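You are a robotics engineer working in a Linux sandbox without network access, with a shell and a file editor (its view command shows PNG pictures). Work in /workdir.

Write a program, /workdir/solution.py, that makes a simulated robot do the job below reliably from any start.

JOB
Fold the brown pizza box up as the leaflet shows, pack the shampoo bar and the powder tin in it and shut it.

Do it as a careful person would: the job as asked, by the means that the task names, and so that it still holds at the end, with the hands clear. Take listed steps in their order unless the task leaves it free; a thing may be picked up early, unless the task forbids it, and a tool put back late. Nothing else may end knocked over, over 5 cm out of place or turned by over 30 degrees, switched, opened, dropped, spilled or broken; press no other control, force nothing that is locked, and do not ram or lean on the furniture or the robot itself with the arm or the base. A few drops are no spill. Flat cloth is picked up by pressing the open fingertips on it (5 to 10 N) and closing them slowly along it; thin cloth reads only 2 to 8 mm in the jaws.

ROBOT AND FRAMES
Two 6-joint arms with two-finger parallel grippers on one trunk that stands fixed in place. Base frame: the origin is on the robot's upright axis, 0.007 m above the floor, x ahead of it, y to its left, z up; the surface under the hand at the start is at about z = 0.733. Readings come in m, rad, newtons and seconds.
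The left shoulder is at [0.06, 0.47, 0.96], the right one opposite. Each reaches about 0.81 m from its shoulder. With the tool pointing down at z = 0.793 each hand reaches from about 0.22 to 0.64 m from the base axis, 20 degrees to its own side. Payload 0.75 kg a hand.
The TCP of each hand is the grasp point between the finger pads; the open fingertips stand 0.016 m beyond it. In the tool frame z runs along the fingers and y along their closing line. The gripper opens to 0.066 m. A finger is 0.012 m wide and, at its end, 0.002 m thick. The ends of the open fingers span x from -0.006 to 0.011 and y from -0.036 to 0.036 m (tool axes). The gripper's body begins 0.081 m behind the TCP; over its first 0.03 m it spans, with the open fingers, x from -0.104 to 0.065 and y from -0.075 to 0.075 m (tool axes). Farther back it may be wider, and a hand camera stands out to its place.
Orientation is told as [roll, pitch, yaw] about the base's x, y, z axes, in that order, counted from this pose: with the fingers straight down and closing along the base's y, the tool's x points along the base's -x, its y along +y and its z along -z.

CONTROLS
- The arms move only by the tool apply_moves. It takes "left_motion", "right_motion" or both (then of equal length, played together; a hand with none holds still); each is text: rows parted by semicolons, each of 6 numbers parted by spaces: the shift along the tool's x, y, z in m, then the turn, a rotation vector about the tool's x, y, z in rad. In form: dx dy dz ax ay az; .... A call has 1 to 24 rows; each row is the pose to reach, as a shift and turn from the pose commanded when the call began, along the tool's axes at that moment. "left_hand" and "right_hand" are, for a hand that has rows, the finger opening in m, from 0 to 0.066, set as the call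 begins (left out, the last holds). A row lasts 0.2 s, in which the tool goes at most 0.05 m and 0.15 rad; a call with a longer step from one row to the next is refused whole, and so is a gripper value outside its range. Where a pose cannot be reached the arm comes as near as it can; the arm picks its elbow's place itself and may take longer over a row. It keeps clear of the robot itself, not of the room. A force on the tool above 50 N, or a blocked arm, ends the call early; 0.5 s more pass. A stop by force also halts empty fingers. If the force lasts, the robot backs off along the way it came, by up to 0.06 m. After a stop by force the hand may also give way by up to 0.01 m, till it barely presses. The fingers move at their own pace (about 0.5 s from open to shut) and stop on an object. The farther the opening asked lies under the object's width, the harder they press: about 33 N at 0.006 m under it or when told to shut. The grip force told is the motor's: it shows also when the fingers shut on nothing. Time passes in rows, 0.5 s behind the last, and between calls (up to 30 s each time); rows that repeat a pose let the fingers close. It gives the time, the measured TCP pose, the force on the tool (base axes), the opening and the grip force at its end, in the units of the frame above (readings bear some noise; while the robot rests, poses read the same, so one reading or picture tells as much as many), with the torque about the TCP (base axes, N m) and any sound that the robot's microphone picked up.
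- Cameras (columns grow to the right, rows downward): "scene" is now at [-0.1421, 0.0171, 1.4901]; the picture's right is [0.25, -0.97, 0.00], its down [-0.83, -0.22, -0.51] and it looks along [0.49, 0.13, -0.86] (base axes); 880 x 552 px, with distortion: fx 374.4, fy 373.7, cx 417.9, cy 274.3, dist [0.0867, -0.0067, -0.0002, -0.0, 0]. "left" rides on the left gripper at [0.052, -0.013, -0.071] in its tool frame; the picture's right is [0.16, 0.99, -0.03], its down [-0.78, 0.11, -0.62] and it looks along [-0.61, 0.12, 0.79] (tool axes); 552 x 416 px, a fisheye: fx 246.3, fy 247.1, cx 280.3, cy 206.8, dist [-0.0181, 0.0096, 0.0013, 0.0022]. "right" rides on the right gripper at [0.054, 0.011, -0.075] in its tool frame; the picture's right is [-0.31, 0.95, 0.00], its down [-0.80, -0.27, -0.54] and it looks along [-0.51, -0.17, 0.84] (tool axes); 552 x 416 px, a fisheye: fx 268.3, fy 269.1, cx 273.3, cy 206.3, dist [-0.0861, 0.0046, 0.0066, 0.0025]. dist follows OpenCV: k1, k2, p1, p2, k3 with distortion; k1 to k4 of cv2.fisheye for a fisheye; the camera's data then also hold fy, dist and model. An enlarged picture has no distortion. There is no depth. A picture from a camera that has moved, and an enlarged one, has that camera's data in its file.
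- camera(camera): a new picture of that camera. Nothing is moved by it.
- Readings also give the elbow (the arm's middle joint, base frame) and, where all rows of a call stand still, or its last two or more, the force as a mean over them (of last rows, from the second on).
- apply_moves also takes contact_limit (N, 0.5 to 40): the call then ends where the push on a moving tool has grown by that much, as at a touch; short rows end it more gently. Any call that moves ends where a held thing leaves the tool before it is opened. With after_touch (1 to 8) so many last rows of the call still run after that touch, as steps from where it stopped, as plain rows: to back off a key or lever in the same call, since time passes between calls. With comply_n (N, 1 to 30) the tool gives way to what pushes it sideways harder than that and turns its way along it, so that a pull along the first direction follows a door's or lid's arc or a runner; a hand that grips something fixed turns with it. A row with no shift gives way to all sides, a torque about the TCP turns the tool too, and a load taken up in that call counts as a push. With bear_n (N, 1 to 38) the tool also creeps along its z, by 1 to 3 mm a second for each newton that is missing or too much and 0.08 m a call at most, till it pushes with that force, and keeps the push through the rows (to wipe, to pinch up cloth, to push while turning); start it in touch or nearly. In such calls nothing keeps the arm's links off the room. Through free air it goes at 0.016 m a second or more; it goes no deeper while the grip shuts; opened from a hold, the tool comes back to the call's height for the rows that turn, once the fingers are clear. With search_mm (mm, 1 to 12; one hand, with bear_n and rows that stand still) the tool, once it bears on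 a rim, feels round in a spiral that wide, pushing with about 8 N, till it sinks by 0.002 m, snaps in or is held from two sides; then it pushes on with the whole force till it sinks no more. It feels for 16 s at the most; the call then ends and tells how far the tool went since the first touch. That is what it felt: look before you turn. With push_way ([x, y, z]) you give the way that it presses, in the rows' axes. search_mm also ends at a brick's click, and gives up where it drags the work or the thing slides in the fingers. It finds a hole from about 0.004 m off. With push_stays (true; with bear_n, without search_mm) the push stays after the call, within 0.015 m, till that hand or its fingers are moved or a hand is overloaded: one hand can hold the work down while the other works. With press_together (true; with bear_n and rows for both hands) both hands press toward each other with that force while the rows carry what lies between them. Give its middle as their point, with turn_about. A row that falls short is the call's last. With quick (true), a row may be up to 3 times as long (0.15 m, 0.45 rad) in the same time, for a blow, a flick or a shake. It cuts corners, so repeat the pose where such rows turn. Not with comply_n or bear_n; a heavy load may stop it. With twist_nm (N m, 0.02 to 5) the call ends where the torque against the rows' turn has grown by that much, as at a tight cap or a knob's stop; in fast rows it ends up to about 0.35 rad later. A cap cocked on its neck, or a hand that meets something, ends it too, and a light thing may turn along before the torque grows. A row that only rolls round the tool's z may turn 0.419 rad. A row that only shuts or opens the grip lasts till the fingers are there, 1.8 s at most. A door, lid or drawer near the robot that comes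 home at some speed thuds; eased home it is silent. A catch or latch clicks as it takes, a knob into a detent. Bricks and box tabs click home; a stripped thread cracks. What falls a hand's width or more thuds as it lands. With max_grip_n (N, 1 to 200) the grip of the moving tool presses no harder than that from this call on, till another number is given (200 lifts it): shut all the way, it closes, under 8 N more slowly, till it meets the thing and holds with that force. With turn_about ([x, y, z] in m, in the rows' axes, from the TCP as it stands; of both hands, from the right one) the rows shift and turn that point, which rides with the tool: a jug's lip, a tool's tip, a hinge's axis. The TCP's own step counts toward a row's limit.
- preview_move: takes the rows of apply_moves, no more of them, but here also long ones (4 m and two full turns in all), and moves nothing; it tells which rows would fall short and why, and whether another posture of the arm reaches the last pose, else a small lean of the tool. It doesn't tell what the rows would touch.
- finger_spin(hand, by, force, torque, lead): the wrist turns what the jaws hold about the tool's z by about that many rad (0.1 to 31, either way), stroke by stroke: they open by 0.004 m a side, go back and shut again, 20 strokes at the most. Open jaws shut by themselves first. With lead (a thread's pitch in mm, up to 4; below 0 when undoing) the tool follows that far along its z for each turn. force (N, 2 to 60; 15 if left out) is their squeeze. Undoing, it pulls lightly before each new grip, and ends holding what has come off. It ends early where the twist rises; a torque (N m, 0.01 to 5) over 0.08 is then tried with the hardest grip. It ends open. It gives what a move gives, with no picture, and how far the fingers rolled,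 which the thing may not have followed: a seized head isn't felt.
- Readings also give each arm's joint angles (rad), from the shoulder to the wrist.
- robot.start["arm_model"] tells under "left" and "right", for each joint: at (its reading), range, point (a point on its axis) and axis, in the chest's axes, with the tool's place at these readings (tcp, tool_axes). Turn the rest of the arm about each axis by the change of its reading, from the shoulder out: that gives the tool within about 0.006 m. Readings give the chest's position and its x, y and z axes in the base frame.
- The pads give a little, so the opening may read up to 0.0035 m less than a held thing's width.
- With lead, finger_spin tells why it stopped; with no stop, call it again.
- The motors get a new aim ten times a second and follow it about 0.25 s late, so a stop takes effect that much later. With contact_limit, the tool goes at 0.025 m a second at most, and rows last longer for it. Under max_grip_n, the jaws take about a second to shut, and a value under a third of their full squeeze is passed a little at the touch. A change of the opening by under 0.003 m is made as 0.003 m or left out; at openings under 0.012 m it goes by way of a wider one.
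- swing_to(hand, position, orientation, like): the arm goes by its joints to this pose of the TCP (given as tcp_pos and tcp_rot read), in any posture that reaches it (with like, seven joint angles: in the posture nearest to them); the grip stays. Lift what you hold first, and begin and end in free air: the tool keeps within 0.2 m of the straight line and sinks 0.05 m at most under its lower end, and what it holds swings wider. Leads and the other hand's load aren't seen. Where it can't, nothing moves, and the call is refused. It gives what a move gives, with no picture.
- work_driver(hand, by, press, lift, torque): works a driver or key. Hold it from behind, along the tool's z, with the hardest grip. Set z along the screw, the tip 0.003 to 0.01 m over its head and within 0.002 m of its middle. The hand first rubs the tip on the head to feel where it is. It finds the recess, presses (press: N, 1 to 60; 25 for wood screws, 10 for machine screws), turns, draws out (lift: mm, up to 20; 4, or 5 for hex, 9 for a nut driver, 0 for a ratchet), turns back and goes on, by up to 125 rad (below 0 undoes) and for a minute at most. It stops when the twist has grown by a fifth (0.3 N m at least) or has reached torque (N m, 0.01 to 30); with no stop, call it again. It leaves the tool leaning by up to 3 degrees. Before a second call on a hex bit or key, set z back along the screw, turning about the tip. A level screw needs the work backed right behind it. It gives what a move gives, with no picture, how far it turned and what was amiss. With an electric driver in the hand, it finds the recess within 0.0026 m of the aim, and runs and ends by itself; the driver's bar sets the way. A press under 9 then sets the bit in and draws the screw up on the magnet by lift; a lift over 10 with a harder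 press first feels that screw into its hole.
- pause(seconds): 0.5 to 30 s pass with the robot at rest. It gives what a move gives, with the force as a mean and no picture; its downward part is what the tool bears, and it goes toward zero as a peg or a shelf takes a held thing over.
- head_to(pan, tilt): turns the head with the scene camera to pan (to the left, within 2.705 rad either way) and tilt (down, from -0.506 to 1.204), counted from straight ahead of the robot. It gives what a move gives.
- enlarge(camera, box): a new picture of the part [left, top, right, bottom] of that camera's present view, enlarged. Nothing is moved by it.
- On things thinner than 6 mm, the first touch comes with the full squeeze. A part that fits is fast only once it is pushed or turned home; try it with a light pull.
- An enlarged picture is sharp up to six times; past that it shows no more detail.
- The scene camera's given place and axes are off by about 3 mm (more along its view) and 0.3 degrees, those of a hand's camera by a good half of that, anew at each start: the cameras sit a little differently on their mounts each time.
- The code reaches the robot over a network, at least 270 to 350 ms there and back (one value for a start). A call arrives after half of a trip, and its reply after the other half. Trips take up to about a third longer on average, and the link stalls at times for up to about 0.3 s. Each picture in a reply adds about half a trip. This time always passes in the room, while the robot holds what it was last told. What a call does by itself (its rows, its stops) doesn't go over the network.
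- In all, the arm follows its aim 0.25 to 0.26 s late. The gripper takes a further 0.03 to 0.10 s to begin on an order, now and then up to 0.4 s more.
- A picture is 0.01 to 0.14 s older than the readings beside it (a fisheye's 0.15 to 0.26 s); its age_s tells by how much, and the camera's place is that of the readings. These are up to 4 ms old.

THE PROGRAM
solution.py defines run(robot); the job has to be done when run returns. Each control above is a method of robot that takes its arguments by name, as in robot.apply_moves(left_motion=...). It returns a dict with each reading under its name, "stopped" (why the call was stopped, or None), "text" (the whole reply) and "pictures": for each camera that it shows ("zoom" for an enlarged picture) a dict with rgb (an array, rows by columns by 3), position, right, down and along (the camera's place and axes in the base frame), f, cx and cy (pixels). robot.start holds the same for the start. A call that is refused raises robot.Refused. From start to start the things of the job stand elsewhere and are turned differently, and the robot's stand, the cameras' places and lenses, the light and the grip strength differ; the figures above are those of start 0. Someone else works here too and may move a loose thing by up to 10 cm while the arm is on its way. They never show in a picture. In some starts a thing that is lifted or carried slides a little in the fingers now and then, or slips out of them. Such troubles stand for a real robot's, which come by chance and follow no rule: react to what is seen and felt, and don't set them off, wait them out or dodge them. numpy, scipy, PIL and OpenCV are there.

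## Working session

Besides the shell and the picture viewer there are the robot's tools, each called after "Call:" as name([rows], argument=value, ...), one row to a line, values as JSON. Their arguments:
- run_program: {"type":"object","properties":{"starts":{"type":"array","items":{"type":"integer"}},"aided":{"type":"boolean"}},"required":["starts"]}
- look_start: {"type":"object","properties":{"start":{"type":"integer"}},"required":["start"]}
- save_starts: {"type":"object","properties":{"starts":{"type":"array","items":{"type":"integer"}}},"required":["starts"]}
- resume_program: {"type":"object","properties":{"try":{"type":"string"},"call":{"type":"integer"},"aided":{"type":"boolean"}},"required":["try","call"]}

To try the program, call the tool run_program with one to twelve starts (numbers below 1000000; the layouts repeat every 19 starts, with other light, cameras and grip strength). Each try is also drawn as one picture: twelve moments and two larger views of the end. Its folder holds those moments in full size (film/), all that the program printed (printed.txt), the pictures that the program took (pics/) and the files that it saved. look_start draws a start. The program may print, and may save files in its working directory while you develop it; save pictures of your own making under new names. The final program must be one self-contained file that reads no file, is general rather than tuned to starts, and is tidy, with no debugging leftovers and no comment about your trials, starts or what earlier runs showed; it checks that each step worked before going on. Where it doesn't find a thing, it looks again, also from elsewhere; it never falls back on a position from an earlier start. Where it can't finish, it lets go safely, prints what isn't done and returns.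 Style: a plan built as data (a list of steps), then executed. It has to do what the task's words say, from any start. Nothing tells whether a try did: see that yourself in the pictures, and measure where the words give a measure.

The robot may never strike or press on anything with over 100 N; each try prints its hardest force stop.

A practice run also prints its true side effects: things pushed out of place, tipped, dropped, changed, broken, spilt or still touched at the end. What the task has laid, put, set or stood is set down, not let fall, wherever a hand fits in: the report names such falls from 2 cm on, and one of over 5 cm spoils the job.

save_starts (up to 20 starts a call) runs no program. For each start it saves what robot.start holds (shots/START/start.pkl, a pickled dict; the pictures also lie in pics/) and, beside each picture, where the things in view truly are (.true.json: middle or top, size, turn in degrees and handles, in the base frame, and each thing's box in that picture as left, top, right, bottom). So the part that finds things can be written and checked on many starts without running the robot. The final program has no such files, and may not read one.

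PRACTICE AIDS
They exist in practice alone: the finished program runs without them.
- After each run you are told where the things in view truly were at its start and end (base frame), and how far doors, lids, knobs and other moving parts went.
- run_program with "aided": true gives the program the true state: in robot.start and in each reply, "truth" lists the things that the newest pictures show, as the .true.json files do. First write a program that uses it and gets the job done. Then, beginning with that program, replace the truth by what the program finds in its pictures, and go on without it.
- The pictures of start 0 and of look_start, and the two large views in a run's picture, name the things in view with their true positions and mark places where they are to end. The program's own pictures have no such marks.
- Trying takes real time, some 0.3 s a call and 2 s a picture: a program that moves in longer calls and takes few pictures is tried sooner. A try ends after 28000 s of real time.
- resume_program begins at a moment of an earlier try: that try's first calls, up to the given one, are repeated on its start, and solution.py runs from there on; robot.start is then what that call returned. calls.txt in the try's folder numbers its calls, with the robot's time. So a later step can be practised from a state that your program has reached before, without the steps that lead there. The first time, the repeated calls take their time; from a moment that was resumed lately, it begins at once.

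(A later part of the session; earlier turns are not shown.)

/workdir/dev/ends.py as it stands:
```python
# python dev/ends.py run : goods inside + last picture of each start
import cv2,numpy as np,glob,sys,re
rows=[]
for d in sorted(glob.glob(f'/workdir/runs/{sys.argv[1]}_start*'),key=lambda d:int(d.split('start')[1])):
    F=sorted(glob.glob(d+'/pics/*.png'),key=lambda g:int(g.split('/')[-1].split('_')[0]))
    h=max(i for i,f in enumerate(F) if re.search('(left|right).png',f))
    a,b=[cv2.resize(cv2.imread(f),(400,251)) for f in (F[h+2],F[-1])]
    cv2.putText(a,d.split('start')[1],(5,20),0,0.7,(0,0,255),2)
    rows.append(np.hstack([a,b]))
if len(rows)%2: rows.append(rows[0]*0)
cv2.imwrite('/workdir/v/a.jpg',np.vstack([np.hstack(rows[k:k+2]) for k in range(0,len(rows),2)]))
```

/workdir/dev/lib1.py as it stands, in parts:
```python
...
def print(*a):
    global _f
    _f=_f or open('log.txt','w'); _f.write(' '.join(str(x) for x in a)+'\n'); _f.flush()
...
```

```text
truly, at the end (base frame, m): brown pizza box middle [0.359, -0.068, 0.75], turned -177.0 degrees; shampoo bar middle [0.335, -0.077, 0.762], turned -88.0 degrees; brown pizza box inside top [0.359, -0.07, 0.752], turned -177.0 degrees; powder tin middle [0.397, -0.103, 0.763], turned 158.0 degrees; laundry tub middle [0.544, 0.37, 0.795], turned -86.0 degrees; checked towel middle [0.565, 0.395, 0.776], its own corners [[0.47, 0.371, 0.754], [0.548, 0.296, 0.762], [0.689, 0.479, 0.786], [0.507, 0.347, 0.811]], 20% lying open; brown pizza box right back ear middle [0.308, -0.144, 0.775], turned to 89.4 degrees (shut 90.0, open 0.0); brown pizza box back wall middle [0.362, -0.146, 0.775], turned to 87.6 degrees (shut 90.0, open 0.0)
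truly, parts that move: brown pizza box front wall turns from 90 (shut) to 0 (open) degrees: -0 at the start, -2.6 to 91 on the way, 89.4 at the end; brown pizza box right side turns from 90 (shut) to 0 (open) degrees: -0 at the start, -0 to 141.1 on the way, 89.7 at the end; brown pizza box wall top turns from 90 (shut) to 0 (open) degrees: -0 at the start, -0.1 to 98.8 on the way, 92.8 at the end; brown pizza box right front ear turns from 90 (shut) to 0 (open) degrees: -0 at the start, -14.3 to 149.4 on the way, 89.6 at the end; brown pizza box inner wall turns from 90 (shut) to 0 (open) degrees: 0 at the start, 0 to 116.5 on the way, 86.3 at the end; brown pizza box back wall turns from 90 (shut) to 0 (open) degrees: -0 at the start, -2.4 to 90.5 on the way, 87.6 at the end; brown pizza box left side turns from 90 (shut) to 0 (open) degrees: -0 at the start, -0 to 141.8 on the way, 89.7 at the end; brown pizza box right back ear turns from 90 (shut) to 0 (open) degrees: 0 at the start, -14.2 to 153.4 on the way, 89.4 at the end
The box is folded, packed and shut.

start 297: the program ran to its end; ended at 1548 s after 760 calls; force stops 0; side effects: none; picture: runs/122_start297/film.png
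truly, at the start (base frame, m): brown pizza box middle [0.407, -0.24, 0.737], turned 165.0 degrees; shampoo bar middle [0.451, 0.083, 0.749], turned -129.0 degrees; brown pizza box inside top [0.406, -0.242, 0.739], turned 165.0 degrees; powder tin middle [0.372, 0.098, 0.751], turned 11.0 degrees; brown pizza box right side middle [0.305, -0.212, 0.737], turned to -0.0 degrees (shut 90.0, open 0.0); brown pizza box right back ear middle [0.278, -0.309, 0.737], turned to 0.0 degrees (shut 90.0, open 0.0); brown pizza box right front ear middle [0.332, -0.113, 0.737], turned to -0.0 degrees (shut 90.0, open 0.0); brown pizza box front wall middle [0.433, -0.143, 0.737], turned to -0.0 degrees (shut 90.0, open 0.0); brown pizza box back wall middle [0.38, -0.337, 0.737], turned to -0.0 degrees (shut 90.0, open 0.0); brown pizza box wall top middle [0.441, -0.116, 0.737], turned to -0.0 degrees (shut 90.0, open 0.0); goods tray middle [0.41, 0.085, 0.742], turned 104.0 degrees; brown pizza box left side middle [0.508, -0.268, 0.737], turned to -0.0 degrees (shut 90.0, open 0.0); brown pizza box inner wall middle [0.448, -0.09, 0.737], turned to 0.0 degrees (shut 90.0, open 0.0); brown pizza box left back ear middle [0.482, -0.365, 0.737], turned to 0.0 degrees (shut 90.0, open 0.0); brown pizza box left front ear middle [0.535, -0.169, 0.737], turned to -0.0 degrees (shut 90.0, open 0.0); brown pizza box right lid wing middle [0.262, -0.407, 0.737], turned to 0.0 degrees (shut 90.0, open 0.0)
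truly, at the end (base frame, m): brown pizza box middle [0.362, -0.088, 0.737], turned -177.0 degrees; shampoo bar middle [0.339, -0.082, 0.749], turned -88.0 degrees; brown pizza box inside top [0.362, -0.089, 0.739], turned -177.0 degrees; powder tin middle [0.399, -0.106, 0.75], turned -32.0 degrees; checked towel middle [0.577, 0.333, 0.769], its own corners [[0.487, 0.31, 0.741], [0.562, 0.235, 0.749], [0.685, 0.429, 0.819], [0.535, 0.28, 0.788]], 19% lying open; laundry tub middle [0.559, 0.308, 0.782], turned -88.0 degrees; brown pizza box right back ear middle [0.311, -0.164, 0.762], turned to 89.4 degrees (shut 90.0, open 0.0); brown pizza box back wall middle [0.366, -0.165, 0.762], turned to 87.6 degrees (shut 90.0, open 0.0)
truly, parts that move: brown pizza box right side turns from 90 (shut) to 0 (open) degrees: -0 at the start, -0 to 137.5 on the way, 89.7 at the end; brown pizza box right back ear turns from 90 (shut) to 0 (open) degrees: 0 at the start, -8.5 to 153.5 on the way, 89.4 at the end; brown pizza box right front ear turns from 90 (shut) to 0 (open) degrees: -0 at the start, -8.5 to 150.8 on the way, 89.6 at the end; brown pizza box front wall turns from 90 (shut) to 0 (open) degrees: -0 at the start, -1 to 90.8 on the way, 89.4 at the end; brown pizza box back wall turns from 90 (shut) to 0 (open) degrees: -0 at the start, -2.2 to 90.5 on the way, 87.6 at the end; brown pizza box wall top turns from 90 (shut) to 0 (open) degrees: -0 at the start, -0.1 to 98.2 on the way, 93.5 at the end; brown pizza box left side turns from 90 (shut) to 0 (open) degrees: -0 at the start, -0 to 140.1 on the way, 89.7 at the end; brown pizza box inner wall turns from 90 (shut) to 0 (open) degrees: 0 at the start, 0 to 109.7 on the way, 85.6 at the end
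Trying to pack the tin: the tin is not to be seen where it was.
The box is folded, packed and shut.

start 298: the program ran to its end; ended at 1443 s after 721 calls; force stops 0; side effects: none; picture: runs/122_start298/film.png
truly, at the start (base frame, m): brown pizza box middle [0.384, -0.126, 0.735], turned 172.0 degrees; shampoo bar middle [0.375, 0.154, 0.748], turned -99.0 degrees; brown pizza box inside top [0.384, -0.127, 0.736], turned 172.0 degrees; powder tin middle [0.428, 0.234, 0.746], turned -122.0 degrees; brown pizza box left side middle [0.489, -0.14, 0.735], turned to -0.0 degrees (shut 90.0, open 0.0); brown pizza box front wall middle [0.398, -0.026, 0.735], turned to -0.0 degrees (shut 90.0, open 0.0); brown pizza box back wall middle [0.37, -0.226, 0.735], turned to -0.0 degrees (shut 90.0, open 0.0); brown pizza box right side middle [0.279, -0.111, 0.735], turned to -0.0 degrees (shut 90.0, open 0.0); brown pizza box wall top middle [0.401, 0.001, 0.735], turned to -0.0 degrees (shut 90.0, open 0.0); brown pizza box left back ear middle [0.475, -0.239, 0.735], turned to 0.0 degrees (shut 90.0, open 0.0); brown pizza box left front ear middle [0.502, -0.039, 0.735], turned to -0.0 degrees (shut 90.0, open 0.0); brown pizza box right back ear middle [0.266, -0.211, 0.735], turned to 0.0 degrees (shut 90.0, open 0.0); brown pizza box right front ear middle [0.293, -0.01, 0.735], turned to -0.0 degrees (shut 90.0, open 0.0); brown pizza box inner wall middle [0.405, 0.028, 0.735], turned to 0.0 degrees (shut 90.0, open 0.0); goods tray middle [0.401, 0.205, 0.739], turned -6.0 degrees; brown pizza box lid middle [0.357, -0.32, 0.735], turned to 0.0 degrees (shut 90.0, open 0.0)
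truly, at the end (base frame, m): brown pizza box middle [0.374, -0.052, 0.735], turned 177.0 degrees; shampoo bar middle [0.349, -0.057, 0.747], turned -93.0 degrees; brown pizza box inside top [0.374, -0.054, 0.736], turned 177.0 degrees; powder tin middle [0.411, -0.054, 0.746], turned -126.0 degrees; goods tray middle [0.401, 0.205, 0.739], turned -7.0 degrees
truly, parts that move: brown pizza box left side turns from 90 (shut) to 0 (open) degrees: -0 at the start, -0 to 142.6 on the way, 89.6 at the end; brown pizza box front wall turns from 90 (shut) to 0 (open) degrees: -0 at the start, -1.2 to 90.6 on the way, 89.4 at the end; brown pizza box back wall turns from 90 (shut) to 0 (open) degrees: -0 at the start, -2.7 to 90.6 on the way, 87.5 at the end; brown pizza box right side turns from 90 (shut) to 0 (open) degrees: -0 at the start, -0 to 139.8 on the way, 89.6 at the end; brown pizza box wall top turns from 90 (shut) to 0 (open) degrees: -0 at the start, -0.5 to 98.4 on the way, 92 at the end; brown pizza box left back ear turns from 90 (shut) to 0 (open) degrees: 0 at the start, -16.7 to 154.6 on the way, 89.4 at the end; brown pizza box left front ear turns from 90 (shut) to 0 (open) degrees: -0 at the start, -16.8 to 149.6 on the way, 89.6 at the end; brown pizza box right back ear turns from 90 (shut) to 0 (open) degrees: 0 at the start, -11.6 to 153.3 on the way, 89.4 at the end
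The box is folded, packed and shut.

start 299: the program ran to its end; ended at 1490 s after 739 calls; force stops 0; side effects: none; picture: runs/122_start299/film.png
truly, at the start (base frame, m): brown pizza box middle [0.416, -0.165, 0.749], turned 177.0 degrees; shampoo bar middle [0.34, 0.171, 0.762], turned -86.0 degrees; brown pizza box inside top [0.416, -0.167, 0.751], turned 177.0 degrees; powder tin middle [0.467, 0.171, 0.762], turned -63.0 degrees; brown pizza box right side middle [0.311, -0.159, 0.749], turned to -0.0 degrees (shut 90.0, open 0.0); brown pizza box right front ear middle [0.316, -0.057, 0.749], turned to -0.0 degrees (shut 90.0, open 0.0); goods tray middle [0.406, 0.175, 0.754], turned -96.0 degrees; brown pizza box right back ear middle [0.305, -0.259, 0.749], turned to 0.0 degrees (shut 90.0, open 0.0); brown pizza box front wall middle [0.422, -0.064, 0.749], turned to -0.0 degrees (shut 90.0, open 0.0); brown pizza box inner wall middle [0.425, -0.01, 0.749], turned to 0.0 degrees (shut 90.0, open 0.0); brown pizza box wall top middle [0.423, -0.037, 0.749], turned to -0.0 degrees (shut 90.0, open 0.0); brown pizza box back wall middle [0.41, -0.265, 0.749], turned to -0.0 degrees (shut 90.0, open 0.0); brown pizza box left side middle [0.522, -0.171, 0.749], turned to -0.0 degrees (shut 90.0, open 0.0); brown pizza box left front ear middle [0.527, -0.069, 0.749], turned to -0.0 degrees (shut 90.0, open 0.0); brown pizza box right lid wing middle [0.31, -0.358, 0.749], turned to 0.0 degrees (shut 90.0, open 0.0); brown pizza box left back ear middle [0.516, -0.271, 0.749], turned to 0.0 degrees (shut 90.0, open 0.0)
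truly, at the end (base frame, m): brown pizza box middle [0.363, -0.012, 0.749], turned -174.0 degrees; shampoo bar middle [0.34, -0.002, 0.761], turned -83.0 degrees; brown pizza box inside top [0.363, -0.014, 0.751], turned -174.0 degrees; powder tin middle [0.396, -0.022, 0.761], turned -57.0 degrees; laundry tub middle [0.556, 0.41, 0.792], turned -86.0 degrees; checked towel middle [0.58, 0.435, 0.78], its own corners [[0.49, 0.414, 0.753], [0.564, 0.35, 0.753], [0.68, 0.524, 0.852], [0.532, 0.37, 0.788]], 20% lying open; goods tray middle [0.404, 0.176, 0.754], turned -96.0 degrees
truly, parts that move: brown pizza box right side turns from 90 (shut) to 0 (open) degrees: -0 at the start, -0 to 141.4 on the way, 89.7 at the end; brown pizza box right front ear turns from 90 (shut) to 0 (open) degrees: -0 at the start, -18.1 to 149.2 on the way, 89.6 at the end; brown pizza box right back ear turns from 90 (shut) to 0 (open) degrees: 0 at the start, -18.1 to 153.4 on the way, 89.4 at the end; brown pizza box front wall turns from 90 (shut) to 0 (open) degrees: -0 at the start, -2.3 to 90.8 on the way, 89.4 at the end; brown pizza box inner wall turns from 90 (shut) to 0 (open) degrees: 0 at the start, 0 to 112.1 on the way, 85.5 at the end; brown pizza box wall top turns from 90 (shut) to 0 (open) degrees: -0 at the start, -0 to 98.1 on the way, 93.7 at the end; brown pizza box back wall turns from 90 (shut) to 0 (open) degrees: -0 at the start, -2.5 to 90.5 on the way, 87.5 at the end; brown pizza box left side turns from 90 (shut) to 0 (open) degrees: -0 at the start, -0 to 147.1 on the way, 89.7 at the end
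Trying to pack the bar: the bar has slipped out of the fingers.
The box is folded, packed and shut.

start 300: the program ran to its end; ended at 1495 s after 730 calls; force stops 0; side effects: none; picture: runs/122_start300/film.png
truly, at the start (base frame, m): brown pizza box middle [0.413, -0.088, 0.733], turned -178.0 degrees; shampoo bar middle [0.458, 0.24, 0.745], turned 7.0 degrees; brown pizza box inside top [0.413, -0.09, 0.734], turned -178.0 degrees; powder tin middle [0.378, 0.234, 0.746], turned 151.0 degrees; goods tray middle [0.425, 0.244, 0.737], turned 74.0 degrees; brown pizza box right side middle [0.308, -0.091, 0.733], turned to -0.0 degrees (shut 90.0, open 0.0); brown pizza box right back ear middle [0.311, -0.192, 0.733], turned to 0.0 degrees (shut 90.0, open 0.0); brown pizza box right front ear middle [0.304, 0.011, 0.733], turned to -0.0 degrees (shut 90.0, open 0.0); brown pizza box back wall middle [0.417, -0.189, 0.733], turned to -0.0 degrees (shut 90.0, open 0.0); brown pizza box front wall middle [0.41, 0.013, 0.733], turned to -0.0 degrees (shut 90.0, open 0.0); brown pizza box inner wall middle [0.408, 0.067, 0.733], turned to 0.0 degrees (shut 90.0, open 0.0); laundry tub middle [0.598, 0.442, 0.774], turned -90.0 degrees; brown pizza box wall top middle [0.409, 0.04, 0.733], turned to -0.0 degrees (shut 90.0, open 0.0); brown pizza box right lid wing middle [0.325, -0.29, 0.733], turned to 0.0 degrees (shut 90.0, open 0.0); checked towel middle [0.62, 0.464, 0.764], its own corners [[0.514, 0.451, 0.736], [0.585, 0.367, 0.742], [0.751, 0.558, 0.817], [0.548, 0.432, 0.803]], 18% lying open; brown pizza box lid middle [0.42, -0.284, 0.733], turned to 0.0 degrees (shut 90.0, open 0.0)
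truly, at the end (base frame, m): brown pizza box middle [0.373, -0.034, 0.733], turned -177.0 degrees; shampoo bar middle [0.35, -0.04, 0.744], turned 93.0 degrees; brown pizza box inside top [0.373, -0.035, 0.734], turned -177.0 degrees; powder tin middle [0.409, -0.065, 0.745], turned 79.0 degrees; laundry tub middle [0.598, 0.442, 0.774], turned -90.0 degrees; goods tray middle [0.425, 0.244, 0.737], turned 74.0 degrees; checked towel middle [0.62, 0.464, 0.764], its own corners [[0.514, 0.451, 0.736], [0.585, 0.367, 0.742], [0.751, 0.558, 0.817], [0.548, 0.432, 0.803]], 18% lying open
truly, parts that move: brown pizza box right side turns from 90 (shut) to 0 (open) degrees: -0 at the start, -0 to 142.4 on the way, 89.5 at the end; brown pizza box right back ear turns from 90 (shut) to 0 (open) degrees: 0 at the start, -16.3 to 153.6 on the way, 89.4 at the end; brown pizza box right front ear turns from 90 (shut) to 0 (open) degrees: -0 at the start, -16.3 to 149.9 on the way, 89.6 at the end; brown pizza box back wall turns from 90 (shut) to 0 (open) degrees: -0 at the start, -2.4 to 90.5 on the way, 87.5 at the end; brown pizza box front wall turns from 90 (shut) to 0 (open) degrees: -0 at the start, -0.2 to 90.8 on the way, 89.4 at the end; brown pizza box inner wall turns from 90 (shut) to 0 (open) degrees: 0 at the start, 0 to 109.4 on the way, 88 at the end; brown pizza box wall top turns from 90 (shut) to 0 (open) degrees: -0 at the start, -0.1 to 98.8 on the way, 91.2 at the end; brown pizza box right lid wing turns from 90 (shut) to 0 (open) degrees: 0 at the start, 0 to 167.3 on the way, 92.5 at the end
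The box is folded, packed and shut.

start 301: the program ran to its end; ended at 1482 s after 726 calls; force stops 0; side effects: none; picture: runs/122_start301/film.png
truly, at the start (base frame, m): brown pizza box middle [0.402, -0.064, 0.751], turned -156.0 degrees; shampoo bar middle [0.327, 0.215, 0.762], turned -5.0 degrees; brown pizza box inside top [0.402, -0.065, 0.752], turned -156.0 degrees; powder tin middle [0.401, 0.265, 0.763], turned 77.0 degrees; brown pizza box right front ear middle [0.263, -0.014, 0.751], turned to -0.0 degrees (shut 90.0, open 0.0); brown pizza box front wall middle [0.36, 0.028, 0.751], turned to -0.0 degrees (shut 90.0, open 0.0); brown pizza box right side middle [0.305, -0.107, 0.751], turned to -0.0 degrees (shut 90.0, open 0.0); brown pizza box wall top middle [0.349, 0.053, 0.751], turned to -0.0 degrees (shut 90.0, open 0.0); goods tray middle [0.349, 0.238, 0.755], turned -66.0 degrees; laundry tub middle [0.493, 0.529, 0.791], turned -76.0 degrees; brown pizza box inner wall middle [0.338, 0.078, 0.751], turned to 0.0 degrees (shut 90.0, open 0.0); checked towel middle [0.507, 0.557, 0.783], its own corners [[0.422, 0.519, 0.754], [0.506, 0.455, 0.762], [0.611, 0.678, 0.835], [0.441, 0.508, 0.816]], 18% lying open; brown pizza box right back ear middle [0.347, -0.198, 0.751], turned to 0.0 degrees (shut 90.0, open 0.0); brown pizza box left front ear middle [0.456, 0.073, 0.751], turned to -0.0 degrees (shut 90.0, open 0.0); brown pizza box back wall middle [0.443, -0.156, 0.751], turned to -0.0 degrees (shut 90.0, open 0.0); brown pizza box left side middle [0.498, -0.02, 0.751], turned to -0.0 degrees (shut 90.0, open 0.0)
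truly, at the end (base frame, m): brown pizza box middle [0.361, -0.04, 0.751], turned -176.0 degrees; shampoo bar middle [0.337, -0.028, 0.762], turned 94.0 degrees; brown pizza box inside top [0.361, -0.041, 0.752], turned -176.0 degrees; powder tin middle [0.398, -0.051, 0.763], turned 66.0 degrees; laundry tub middle [0.493, 0.529, 0.791], turned -76.0 degrees; checked towel middle [0.507, 0.557, 0.783], its own corners [[0.422, 0.519, 0.754], [0.506, 0.455, 0.762], [0.611, 0.678, 0.835], [0.441, 0.508, 0.816]], 18% lying open; goods tray middle [0.349, 0.238, 0.755], turned -66.0 degrees
truly, parts that move: brown pizza box right front ear turns from 90 (shut) to 0 (open) degrees: -0 at the start, -11.5 to 151 on the way, 89.6 at the end; brown pizza box front wall turns from 90 (shut) to 0 (open) degrees: -0 at the start, -1.9 to 90.7 on the way, 89.4 at the end; brown pizza box right side turns from 90 (shut) to 0 (open) degrees: -0 at the start, -0 to 139.2 on the way, 89.8 at the end; brown pizza box wall top turns from 90 (shut) to 0 (open) degrees: -0 at the start, -0.1 to 97.4 on the way, 94.8 at the end; brown pizza box inner wall turns from 90 (shut) to 0 (open) degrees: 0 at the start, 0 to 113.1 on the way, 84.4 at the end; brown pizza box right back ear turns from 90 (shut) to 0 (open) degrees: 0 at the start, -11.4 to 154 on the way, 89.4 at the end; brown pizza box left front ear turns from 90 (shut) to 0 (open) degrees: -0 at the start, -19.8 to 151.7 on the way, 89.6 at the end; brown pizza box back wall turns from 90 (shut) to 0 (open) degrees: -0 at the start, -2.4 to 90.5 on the way, 87.5 at the end
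The box is folded, packed and shut.

start 302: the program ran to its end; ended at 1460 s after 725 calls; force stops 0; side effects: none; picture: runs/122_start302/film.png
truly, at the start (base frame, m): brown pizza box middle [0.448, -0.227, 0.737], turned -152.0 degrees; shampoo bar middle [0.377, 0.071, 0.75], turned -54.0 degrees; brown pizza box inside top [0.449, -0.228, 0.738], turned -152.0 degrees; powder tin middle [0.473, 0.061, 0.749], turned 175.0 degrees; goods tray middle [0.421, 0.056, 0.741], turned -95.0 degrees; brown pizza box right side middle [0.354, -0.276, 0.737], turned to -0.0 degrees (shut 90.0, open 0.0); brown pizza box inner wall middle [0.375, -0.09, 0.737], turned to 0.0 degrees (shut 90.0, open 0.0); brown pizza box right front ear middle [0.307, -0.185, 0.737], turned to -0.0 degrees (shut 90.0, open 0.0); brown pizza box wall top middle [0.388, -0.113, 0.737], turned to -0.0 degrees (shut 90.0, open 0.0); brown pizza box right back ear middle [0.401, -0.365, 0.737], turned to 0.0 degrees (shut 90.0, open 0.0); brown pizza box front wall middle [0.401, -0.138, 0.737], turned to -0.0 degrees (shut 90.0, open 0.0); brown pizza box left front ear middle [0.493, -0.087, 0.737], turned to -0.0 degrees (shut 90.0, open 0.0); brown pizza box back wall middle [0.495, -0.316, 0.737], turned to -0.0 degrees (shut 90.0, open 0.0); brown pizza box right lid wing middle [0.456, -0.448, 0.737], turned to 0.0 degrees (shut 90.0, open 0.0); brown pizza box left side middle [0.541, -0.178, 0.737], turned to -0.0 degrees (shut 90.0, open 0.0); brown pizza box lid middle [0.539, -0.4, 0.737], turned to 0.0 degrees (shut 90.0, open 0.0)
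truly, at the end (base frame, m): brown pizza box middle [0.375, -0.124, 0.737], turned -176.0 degrees; shampoo bar middle [0.35, -0.113, 0.749], turned -85.0 degrees; brown pizza box inside top [0.375, -0.126, 0.738], turned -176.0 degrees; powder tin middle [0.411, -0.132, 0.748], turned 119.0 degrees; brown pizza box right back ear middle [0.326, -0.202, 0.761], turned to 89.4 degrees (shut 90.0, open 0.0); brown pizza box back wall middle [0.381, -0.202, 0.761], turned to 87.5 degrees (shut 90.0, open 0.0); brown pizza box left back ear middle [0.435, -0.193, 0.761], turned to 89.4 degrees (shut 90.0, open 0.0); checked towel middle [0.613, 0.348, 0.766], its own corners [[0.53, 0.32, 0.74], [0.596, 0.255, 0.752], [0.736, 0.432, 0.81], [0.548, 0.301, 0.779]], 18% lying open; laundry tub middle [0.594, 0.321, 0.78], turned -85.0 degrees
truly, parts that move: brown pizza box right side turns from 90 (shut) to 0 (open) degrees: -0 at the start, -0 to 140.9 on the way, 89.8 at the end; brown pizza box inner wall turns from 90 (shut) to 0 (open) degrees: 0 at the start, 0 to 105.9 on the way, 84.3 at the end; brown pizza box right front ear turns from 90 (shut) to 0 (open) degrees: -0 at the start, -14.8 to 150.4 on the way, 89.6 at the end; brown pizza box wall top turns from 90 (shut) to 0 (open) degrees: -0 at the start, -0.1 to 97.4 on the way, 94.8 at the end; brown pizza box right back ear turns from 90 (shut) to 0 (open) degrees: 0 at the start, -14.8 to 153.9 on the way, 89.4 at the end; brown pizza box front wall turns from 90 (shut) to 0 (open) degrees: -0 at the start, -2.9 to 90.7 on the way, 89.4 at the end; brown pizza box left front ear turns from 90 (shut) to 0 (open) degrees: -0 at the start, -23.3 to 152.3 on the way, 89.6 at the end; brown pizza box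 back wall turns from 90 (shut) to 0 (open) degrees: -0 at the start, -2.3 to 90.5 on the way, 87.5 at the end
The box is folded, packed and shut.

start 303: the program ran to its end; ended at 1480 s after 754 calls; force stops 0; side effects: none; picture: runs/122_start303/film.png
truly, at the start (base frame, m): brown pizza box middle [0.345, -0.057, 0.734], turned -154.0 degrees; shampoo bar middle [0.298, 0.353, 0.747], turned -17.0 degrees; brown pizza box inside top [0.346, -0.059, 0.736], turned -154.0 degrees; powder tin middle [0.415, 0.307, 0.747], turned 126.0 degrees; goods tray middle [0.35, 0.326, 0.739], turned -100.0 degrees; brown pizza box front wall middle [0.301, 0.034, 0.734], turned to -0.0 degrees (shut 90.0, open 0.0); brown pizza box wall top middle [0.289, 0.058, 0.734], turned to -0.0 degrees (shut 90.0, open 0.0); brown pizza box right front ear middle [0.206, -0.011, 0.734], turned to -0.0 degrees (shut 90.0, open 0.0); brown pizza box right side middle [0.25, -0.103, 0.734], turned to -0.0 degrees (shut 90.0, open 0.0); brown pizza box inner wall middle [0.278, 0.083, 0.734], turned to 0.0 degrees (shut 90.0, open 0.0); brown pizza box left front ear middle [0.395, 0.081, 0.734], turned to -0.0 degrees (shut 90.0, open 0.0); brown pizza box left side middle [0.44, -0.011, 0.734], turned to -0.0 degrees (shut 90.0, open 0.0); brown pizza box back wall middle [0.389, -0.148, 0.734], turned to -0.0 degrees (shut 90.0, open 0.0); brown pizza box right back ear middle [0.294, -0.193, 0.734], turned to 0.0 degrees (shut 90.0, open 0.0); brown pizza box left back ear middle [0.484, -0.101, 0.734], turned to 0.0 degrees (shut 90.0, open 0.0); brown pizza box lid middle [0.431, -0.234, 0.734], turned to 0.0 degrees (shut 90.0, open 0.0)
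truly, at the end (base frame, m): brown pizza box middle [0.368, -0.003, 0.734], turned -176.0 degrees; shampoo bar middle [0.342, 0.009, 0.746], turned -86.0 degrees; brown pizza box inside top [0.368, -0.005, 0.736], turned -176.0 degrees; powder tin middle [0.402, -0.011, 0.746], turned 132.0 degrees; laundry tub middle [0.483, 0.549, 0.774], turned -77.0 degrees; checked towel middle [0.5, 0.581, 0.764], its own corners [[0.415, 0.548, 0.737], [0.496, 0.474, 0.749], [0.605, 0.696, 0.824], [0.437, 0.527, 0.798]], 17% lying open; goods tray middle [0.35, 0.326, 0.739], turned -100.0 degrees
truly, parts that move: brown pizza box front wall turns from 90 (shut) to 0 (open) degrees: -0 at the start, -3.4 to 90.7 on the way, 89.4 at the end; brown pizza box wall top turns from 90 (shut) to 0 (open) degrees: -0 at the start, -0.1 to 98.1 on the way, 94.8 at the end; brown pizza box right front ear turns from 90 (shut) to 0 (open) degrees: -0 at the start, -14.5 to 150 on the way, 89.6 at the end; brown pizza box right side turns from 90 (shut) to 0 (open) degrees: -0 at the start, -0 to 140.5 on the way, 89.8 at the end; brown pizza box inner wall turns from 90 (shut) to 0 (open) degrees: 0 at the start, 0 to 107.1 on the way, 84.4 at the end; brown pizza box left front ear turns from 90 (shut) to 0 (open) degrees: -0 at the start, -14.7 to 151 on the way, 89.6 at the end; brown pizza box left side turns from 90 (shut) to 0 (open) degrees: -0 at the start, -0 to 139.5 on the way, 89.8 at the end; brown pizza box back wall turns from 90 (shut) to 0 (open) degrees: -0 at the start, -2.5 to 90.5 on the way, 87.5 at the end
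Trying to crease the far wing: the check did not pass.
The box is folded, packed and shut.

start 304: the program ran to its end; ended at 1426 s after 714 calls; force stops 0; side effects: none; picture: runs/122_start304/film.png
truly, at the start (base frame, m): brown pizza box middle [0.433, -0.114, 0.735], turned 138.0 degrees; shampoo bar middle [0.553, 0.135, 0.748], turned -179.0 degrees; brown pizza box inside top [0.432, -0.115, 0.736], turned 138.0 degrees; powder tin middle [0.465, 0.15, 0.747], turned 108.0 degrees; goods tray middle [0.517, 0.164, 0.739], turned 79.0 degrees; brown pizza box right front ear middle [0.422, 0.033, 0.735], turned to -0.0 degrees (shut 90.0, open 0.0); brown pizza box right back ear middle [0.287, -0.119, 0.735], turned to 0.0 degrees (shut 90.0, open 0.0); brown pizza box back wall middle [0.366, -0.189, 0.735], turned to -0.0 degrees (shut 90.0, open 0.0); brown pizza box right side middle [0.354, -0.043, 0.735], turned to -0.0 degrees (shut 90.0, open 0.0); brown pizza box right lid wing middle [0.229, -0.2, 0.735], turned to 0.0 degrees (shut 90.0, open 0.0); brown pizza box lid middle [0.303, -0.261, 0.735], turned to 0.0 degrees (shut 90.0, open 0.0); brown pizza box inner wall middle [0.536, 0.003, 0.735], turned to 0.0 degrees (shut 90.0, open 0.0); brown pizza box wall top middle [0.518, -0.018, 0.735], turned to -0.0 degrees (shut 90.0, open 0.0); brown pizza box front wall middle [0.5, -0.038, 0.735], turned to -0.0 degrees (shut 90.0, open 0.0); brown pizza box left back ear middle [0.445, -0.258, 0.735], turned to 0.0 degrees (shut 90.0, open 0.0); brown pizza box left side middle [0.512, -0.184, 0.735], turned to -0.0 degrees (shut 90.0, open 0.0)
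truly, at the end (base frame, m): brown pizza box middle [0.36, -0.041, 0.735], turned -176.0 degrees; shampoo bar middle [0.34, -0.043, 0.747], turned 94.0 degrees; brown pizza box inside top [0.36, -0.043, 0.736], turned -176.0 degrees; powder tin middle [0.398, -0.071, 0.746], turned 22.0 degrees
truly, parts that move: brown pizza box right front ear turns from 90 (shut) to 0 (open) degrees: -0 at the start, -10.2 to 149.9 on the way, 89.6 at the end; brown pizza box right back ear turns from 90 (shut) to 0 (open) degrees: 0 at the start, -10.2 to 153.9 on the way, 89.4 at the end; brown pizza box back wall turns from 90 (shut) to 0 (open) degrees: -0 at the start, -3.3 to 90.5 on the way, 87.5 at the end; brown pizza box right side turns from 90 (shut) to 0 (open) degrees: -0 at the start, -0.1 to 138.9 on the way, 89.8 at the end; brown pizza box right lid wing turns from 90 (shut) to 0 (open) degrees: 0 at the start, -0.5 to 168.8 on the way, 92.6 at the end; brown pizza box lid turns from 90 (shut) to 0 (open) degrees: 0 at the start, -0.6 to 95 on the way, 95 at the end; brown pizza box inner wall turns from 90 (shut) to 0 (open) degrees: 0 at the start, 0 to 106.6 on the way, 84.5 at the end; brown pizza box wall top turns from 90 (shut) to 0 (open) degrees: -0 at the start, -0.1 to 97 on the way, 94.6 at the end
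The box is folded, packed and shut.
```

```bash
cd /workdir && cmp solution.py dev/final_122.py && echo same && python dev/ends.py 122; ls -la v/a.jpg; wc -l solution.py
```

```text
same
-rw-r--r-- 1 agent agent 708338 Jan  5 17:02 v/a.jpg
2085 solution.py
```

View /workdir/v/a.jpg

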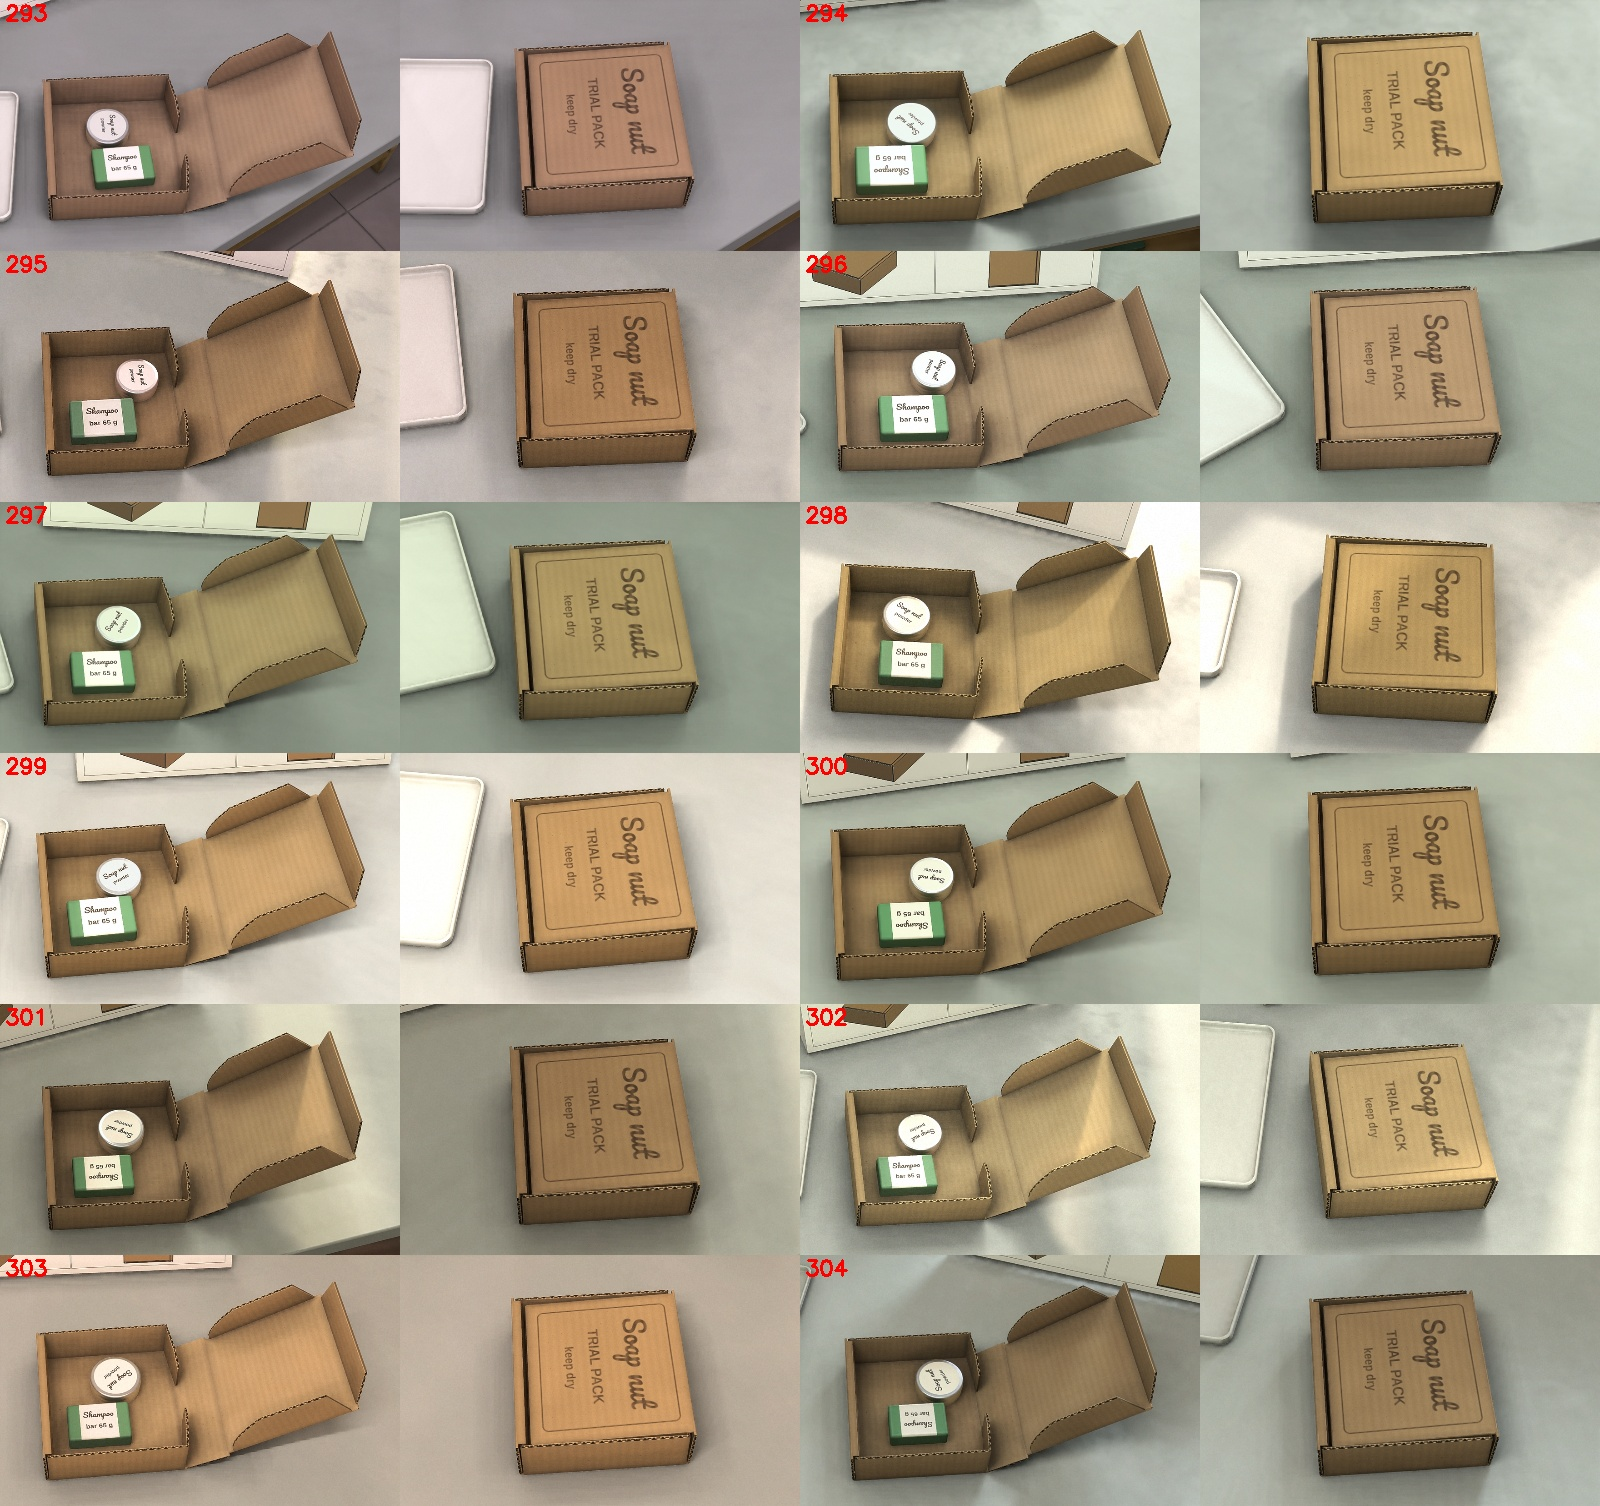

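```bash
cd /workdir && sed -n 1,60p solution.py && grep -n -i -E "start [0-9]|trial|run [0-9]|debug|truth|imwrite|open\(|\.save|earlier run|pickle|TODO" solution.py; tail -n 120 solution.py
```

```text
"""Folds the pizza box, packs the shampoo bar and the powder tin in it and shuts it.

Lengths are in mm, forces in N and angles in degrees; only the arms' joint angles are in rad.
A pose is a 4 x 4 matrix. The job is the list PLAN at the end, which run() works through.
"""
import contextlib
import copy
import itertools
import re
from collections import ChainMap, namedtuple

import cv2
import numpy as np
from scipy.ndimage import map_coordinates
from scipy.optimize import least_squares
from scipy.signal import fftconvolve
from scipy.spatial import cKDTree
from scipy.spatial.transform import Rotation


class Trouble(Exception):
    """The step in hand cannot go on as planned."""


# ------------------------------------------------------------------------------------ geometry

X, Y, Z = np.eye(3)


def sin(angle):
    return np.sin(np.radians(angle))


def cos(angle):
    return np.cos(np.radians(angle))


def unit(vector):
    return vector / np.maximum(np.linalg.norm(vector, axis=-1, keepdims=True), 1e-9)


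def heading(vector):
    return np.degrees(np.arctan2(vector[1], vector[0]))


def turn(vector):
    """The rotation matrix of a rotation vector."""
    return cv2.Rodrigues(np.radians(np.asarray(vector, float)))[0]


def turn_of(axes):
    """The rotation vector of a rotation matrix or a pose."""
    return Rotation.from_matrix(axes[:3, :3]).as_rotvec(degrees=True)


def pose(point=(0, 0, 0), axes=np.eye(3)):
    result = np.eye(4)
    result[:3, :3], result[:3, 3] = axes, point
    return result

721:    trials = []
728:        trials.append((score, turned, edges, spot - margin))
729:    _, turned, edges, shift = max(trials, key=lambda trial: trial[0])
739:    def plausibility(trial):
740:        return merit(trial, view) - min(abs(trial.angles[crease] - box.angles[crease]), 40) / 20
801:    trials = []
806:        trials.append((roundness, x - reach[0], y - reach[1], 0))
807:    roundness, *offset = max(trials)
832:    trials, marks = [], np.arange(-180, 181, 2)
844:        trials.append((counts.sum(), Thing(pose(middle, turn(angle * Z)) @ pose((*centre, 0)), size)))
845:    return max(trials, key=lambda trial: trial[0])[1]


def folded_to(crease, least, span=(0, 115), others=()):
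    """A check that a crease, looked for within a span of angles, rests at no less than one."""
    return lambda job: job.look({**dict(others), crease: span}).angles[crease] >= least


def side_upright(side):
    return folded_to(f'{side} side', 72, (45, 110), {f'{side} {end} ear': (-45, 4) for end in ENDS})


def ear_in(side, end):
    return folded_to(f'{side} {end} ear', 62, (-45, 115), {f'{side} side': (66, 96)})


def standing_at(stand):
    return lambda job: slide_box(job, stand)


FRONT_CHECK = Step('see that the front wall holds', clear_view, (), front_locked,
                   tries=1, setback='roll and lock the front wall')
PLAN = [
    Step('find the flat box', find_blank, (), blank_found),
    Step('calibrate on it', calibrate, (), calibrated),
    Step('raise the far side', raise_side, ('far',), folded_to('far side', 52), tow_blank),
    Step('crease the far side', crease_side, ('far',), side_upright('far'),
         standing_at(SIDE_STAND)),
    Step('raise the near side', raise_side, ('near',), folded_to('near side', 52),
         standing_at(SIDE_STAND)),
    Step('crease the near side', crease_side, ('near',), side_upright('near'),
         standing_at(SIDE_STAND)),
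    *(Step(f'fold the {side} {end} ear in', fold_ear, (side, end, tilt),
           ear_in(side, end), standing_at(EAR_STAND))
      for side, end, tilt in (('far', 'front', 6), ('far', 'back', 0),
                              ('near', 'front', -18), ('near', 'back', 0))),
    Step('raise the front wall', raise_front, (), folded_to('front wall', 28, (0, 100)),
         standing_at(EAR_STAND)),
    Step('roll and lock the front wall', lock_front, (), front_locked, roll_front, tries=7),
    Step('raise the back wall', raise_back_wall, (), folded_to('back wall', 22, (0, 70))),
    FRONT_CHECK,
    Step('fold the near wing', fold_lid_panel, ('near wing', (-104, -228), -5, (90, 90), 108),
         folded_to('near wing', 40), standing_at(WING_STAND)),
    Step('fold the far wing', fold_lid_panel, ('far wing', (104, -228), 5, (65, 65), 108),
         folded_to('far wing', 35), standing_at(PACKING_STAND)),
    *(Step(f'crease the {side} wing', crease_wing, (side,), folded_to(f'{side} wing', 85),
           standing_at(stand), tries=6)
      for side, stand in (('far', PACKING_STAND), ('near', OFF_PLATE_STAND))),
    Step('raise the back wall anew', raise_back_wall, (), folded_to('back wall', 22, (0, 70)),
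         clear_view),
    FRONT_CHECK,
    Step('fold the flap', fold_lid_panel, ('flap', (0, -286), 0, (None, 20), 119),
         folded_to('flap', 45), standing_at(PACKING_STAND)),
    FRONT_CHECK,
    *(Step(f'pack the {name}', pack, (name,), packed(name), standing_at(PACKING_STAND), tries=7)
      for name in GOODS),
    Step('crease the lid', crease_lid, (), folded_to('lid', 23, (0, 70)),
         standing_at(PACKING_STAND)),
    Step('shut the lid', press_lid, (), stays_shut, tuck_flap, tries=3),
]


def let_go(job):
    """Both hands release what they hold and draw back from it, as far as they will go."""
    def widening(arm):
        return min(36, WIDE_OPEN - arm.opening) if arm.opening > 0.6 else 0

    def ease_off(arm):
        spread = widening(arm) / 2 * abs(arm.aim[2, 1])
        arm.move(shifted(arm.aim, (3 + spread) * Z), push=NO_PUSH, rows=3)

    def release(arm):
        arm.move(grip=max(0, arm.opening + widening(arm)), rows=3)

    def draw_back(arm):
        arm.travel(shifted(arm.aim @ pose(-50 * Z), 25 * Z))

    def rise(arm):
        arm.travel(job.lifted(arm.aim, 200))

    for arm in (job.right, job.left):
        low = job.box is not None and arm.aim[2, 3] < job.level(250)
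        for stage in [ease_off, release, draw_back, rise] * int(low) + [Arm.unwind, Arm.settle]:
            with contextlib.suppress(Trouble):
                stage(arm)


def perform(job, step, begun):
    """Does a step until its check passes. One that was begun before may be done already."""
    for _ in range(step.tries):
        before = job.box
        try:
            if begun and step.check(job):
                return True
            if step.prepare:
                step.prepare(job)
            step.action(job, *step.arguments)
            if step.check(job):
                return True
            print(f'Trying to {step.name}: the check did not pass.')
        except (Trouble, ValueError, cv2.error) as trouble:
            print(f'Trying to {step.name}: {trouble}.')
            let_go(job)
            job.box, begun = before and job.box.folded(before.angles), True
    return False


def run(robot):
    job, names = Job(robot), [step.name for step in PLAN]
    index = furthest = setbacks = 0
    while index < len(PLAN):
        step, furthest = PLAN[index], max(index, furthest)
        if perform(job, step, begun=index < furthest):
            index += 1
        elif step.setback and setbacks < MOST_SETBACKS:
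            index, setbacks = names.index(step.setback), setbacks + 1
        else:
            let_go(job)
            print('Not done:', '; '.join(names[index:]) + '.')
            return
    print('The box is folded, packed and shut.')
```

```bash
cd /workdir && cat dev/ends.py | head -20; for d in $(find . -maxdepth 3 -type d -path "*122*" ! -path "./dev/*" | sort); do [ -f $d/printed.txt ] && { echo "== $d"; cat $d/printed.txt; }; done; python -c "import ast;ast.parse(open('solution.py').read());print('parses')"
```

```text
# python dev/ends.py run : goods inside + last picture of each start
import cv2,numpy as np,glob,sys,re
rows=[]
for d in sorted(glob.glob(f'/workdir/runs/{sys.argv[1]}_start*'),key=lambda d:int(d.split('start')[1])):
    F=sorted(glob.glob(d+'/pics/*.png'),key=lambda g:int(g.split('/')[-1].split('_')[0]))
    h=max(i for i,f in enumerate(F) if re.search('(left|right).png',f))
    a,b=[cv2.resize(cv2.imread(f),(400,251)) for f in (F[h+2],F[-1])]
    cv2.putText(a,d.split('start')[1],(5,20),0,0.7,(0,0,255),2)
    rows.append(np.hstack([a,b]))
if len(rows)%2: rows.append(rows[0]*0)
cv2.imwrite('/workdir/v/a.jpg',np.vstack([np.hstack(rows[k:k+2]) for k in range(0,len(rows),2)]))
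== ./runs/095_start122
Trying to roll and lock the front wall: X.
Trying to raise the back wall: X.
Trying to fold the flap: X.
Trying to pack the bar: X.
Trying to shut the lid: X.
The box is folded, packed and shut.
== ./runs/122_start293
The box is folded, packed and shut.
== ./runs/122_start294
The box is folded, packed and shut.
== ./runs/122_start295
The box is folded, packed and shut.
== ./runs/122_start296
The box is folded, packed and shut.
== ./runs/122_start297
Trying to pack the tin: the tin is not to be seen where it was.
The box is folded, packed and shut.
== ./runs/122_start298
The box is folded, packed and shut.
== ./runs/122_start299
Trying to pack the bar: the bar has slipped out of the fingers.
The box is folded, packed and shut.
== ./runs/122_start300
The box is folded, packed and shut.
== ./runs/122_start301
The box is folded, packed and shut.
== ./runs/122_start302
The box is folded, packed and shut.
== ./runs/122_start303
Trying to crease the far wing: the check did not pass.
The box is folded, packed and shut.
== ./runs/122_start304
The box is folded, packed and shut.
parses
```

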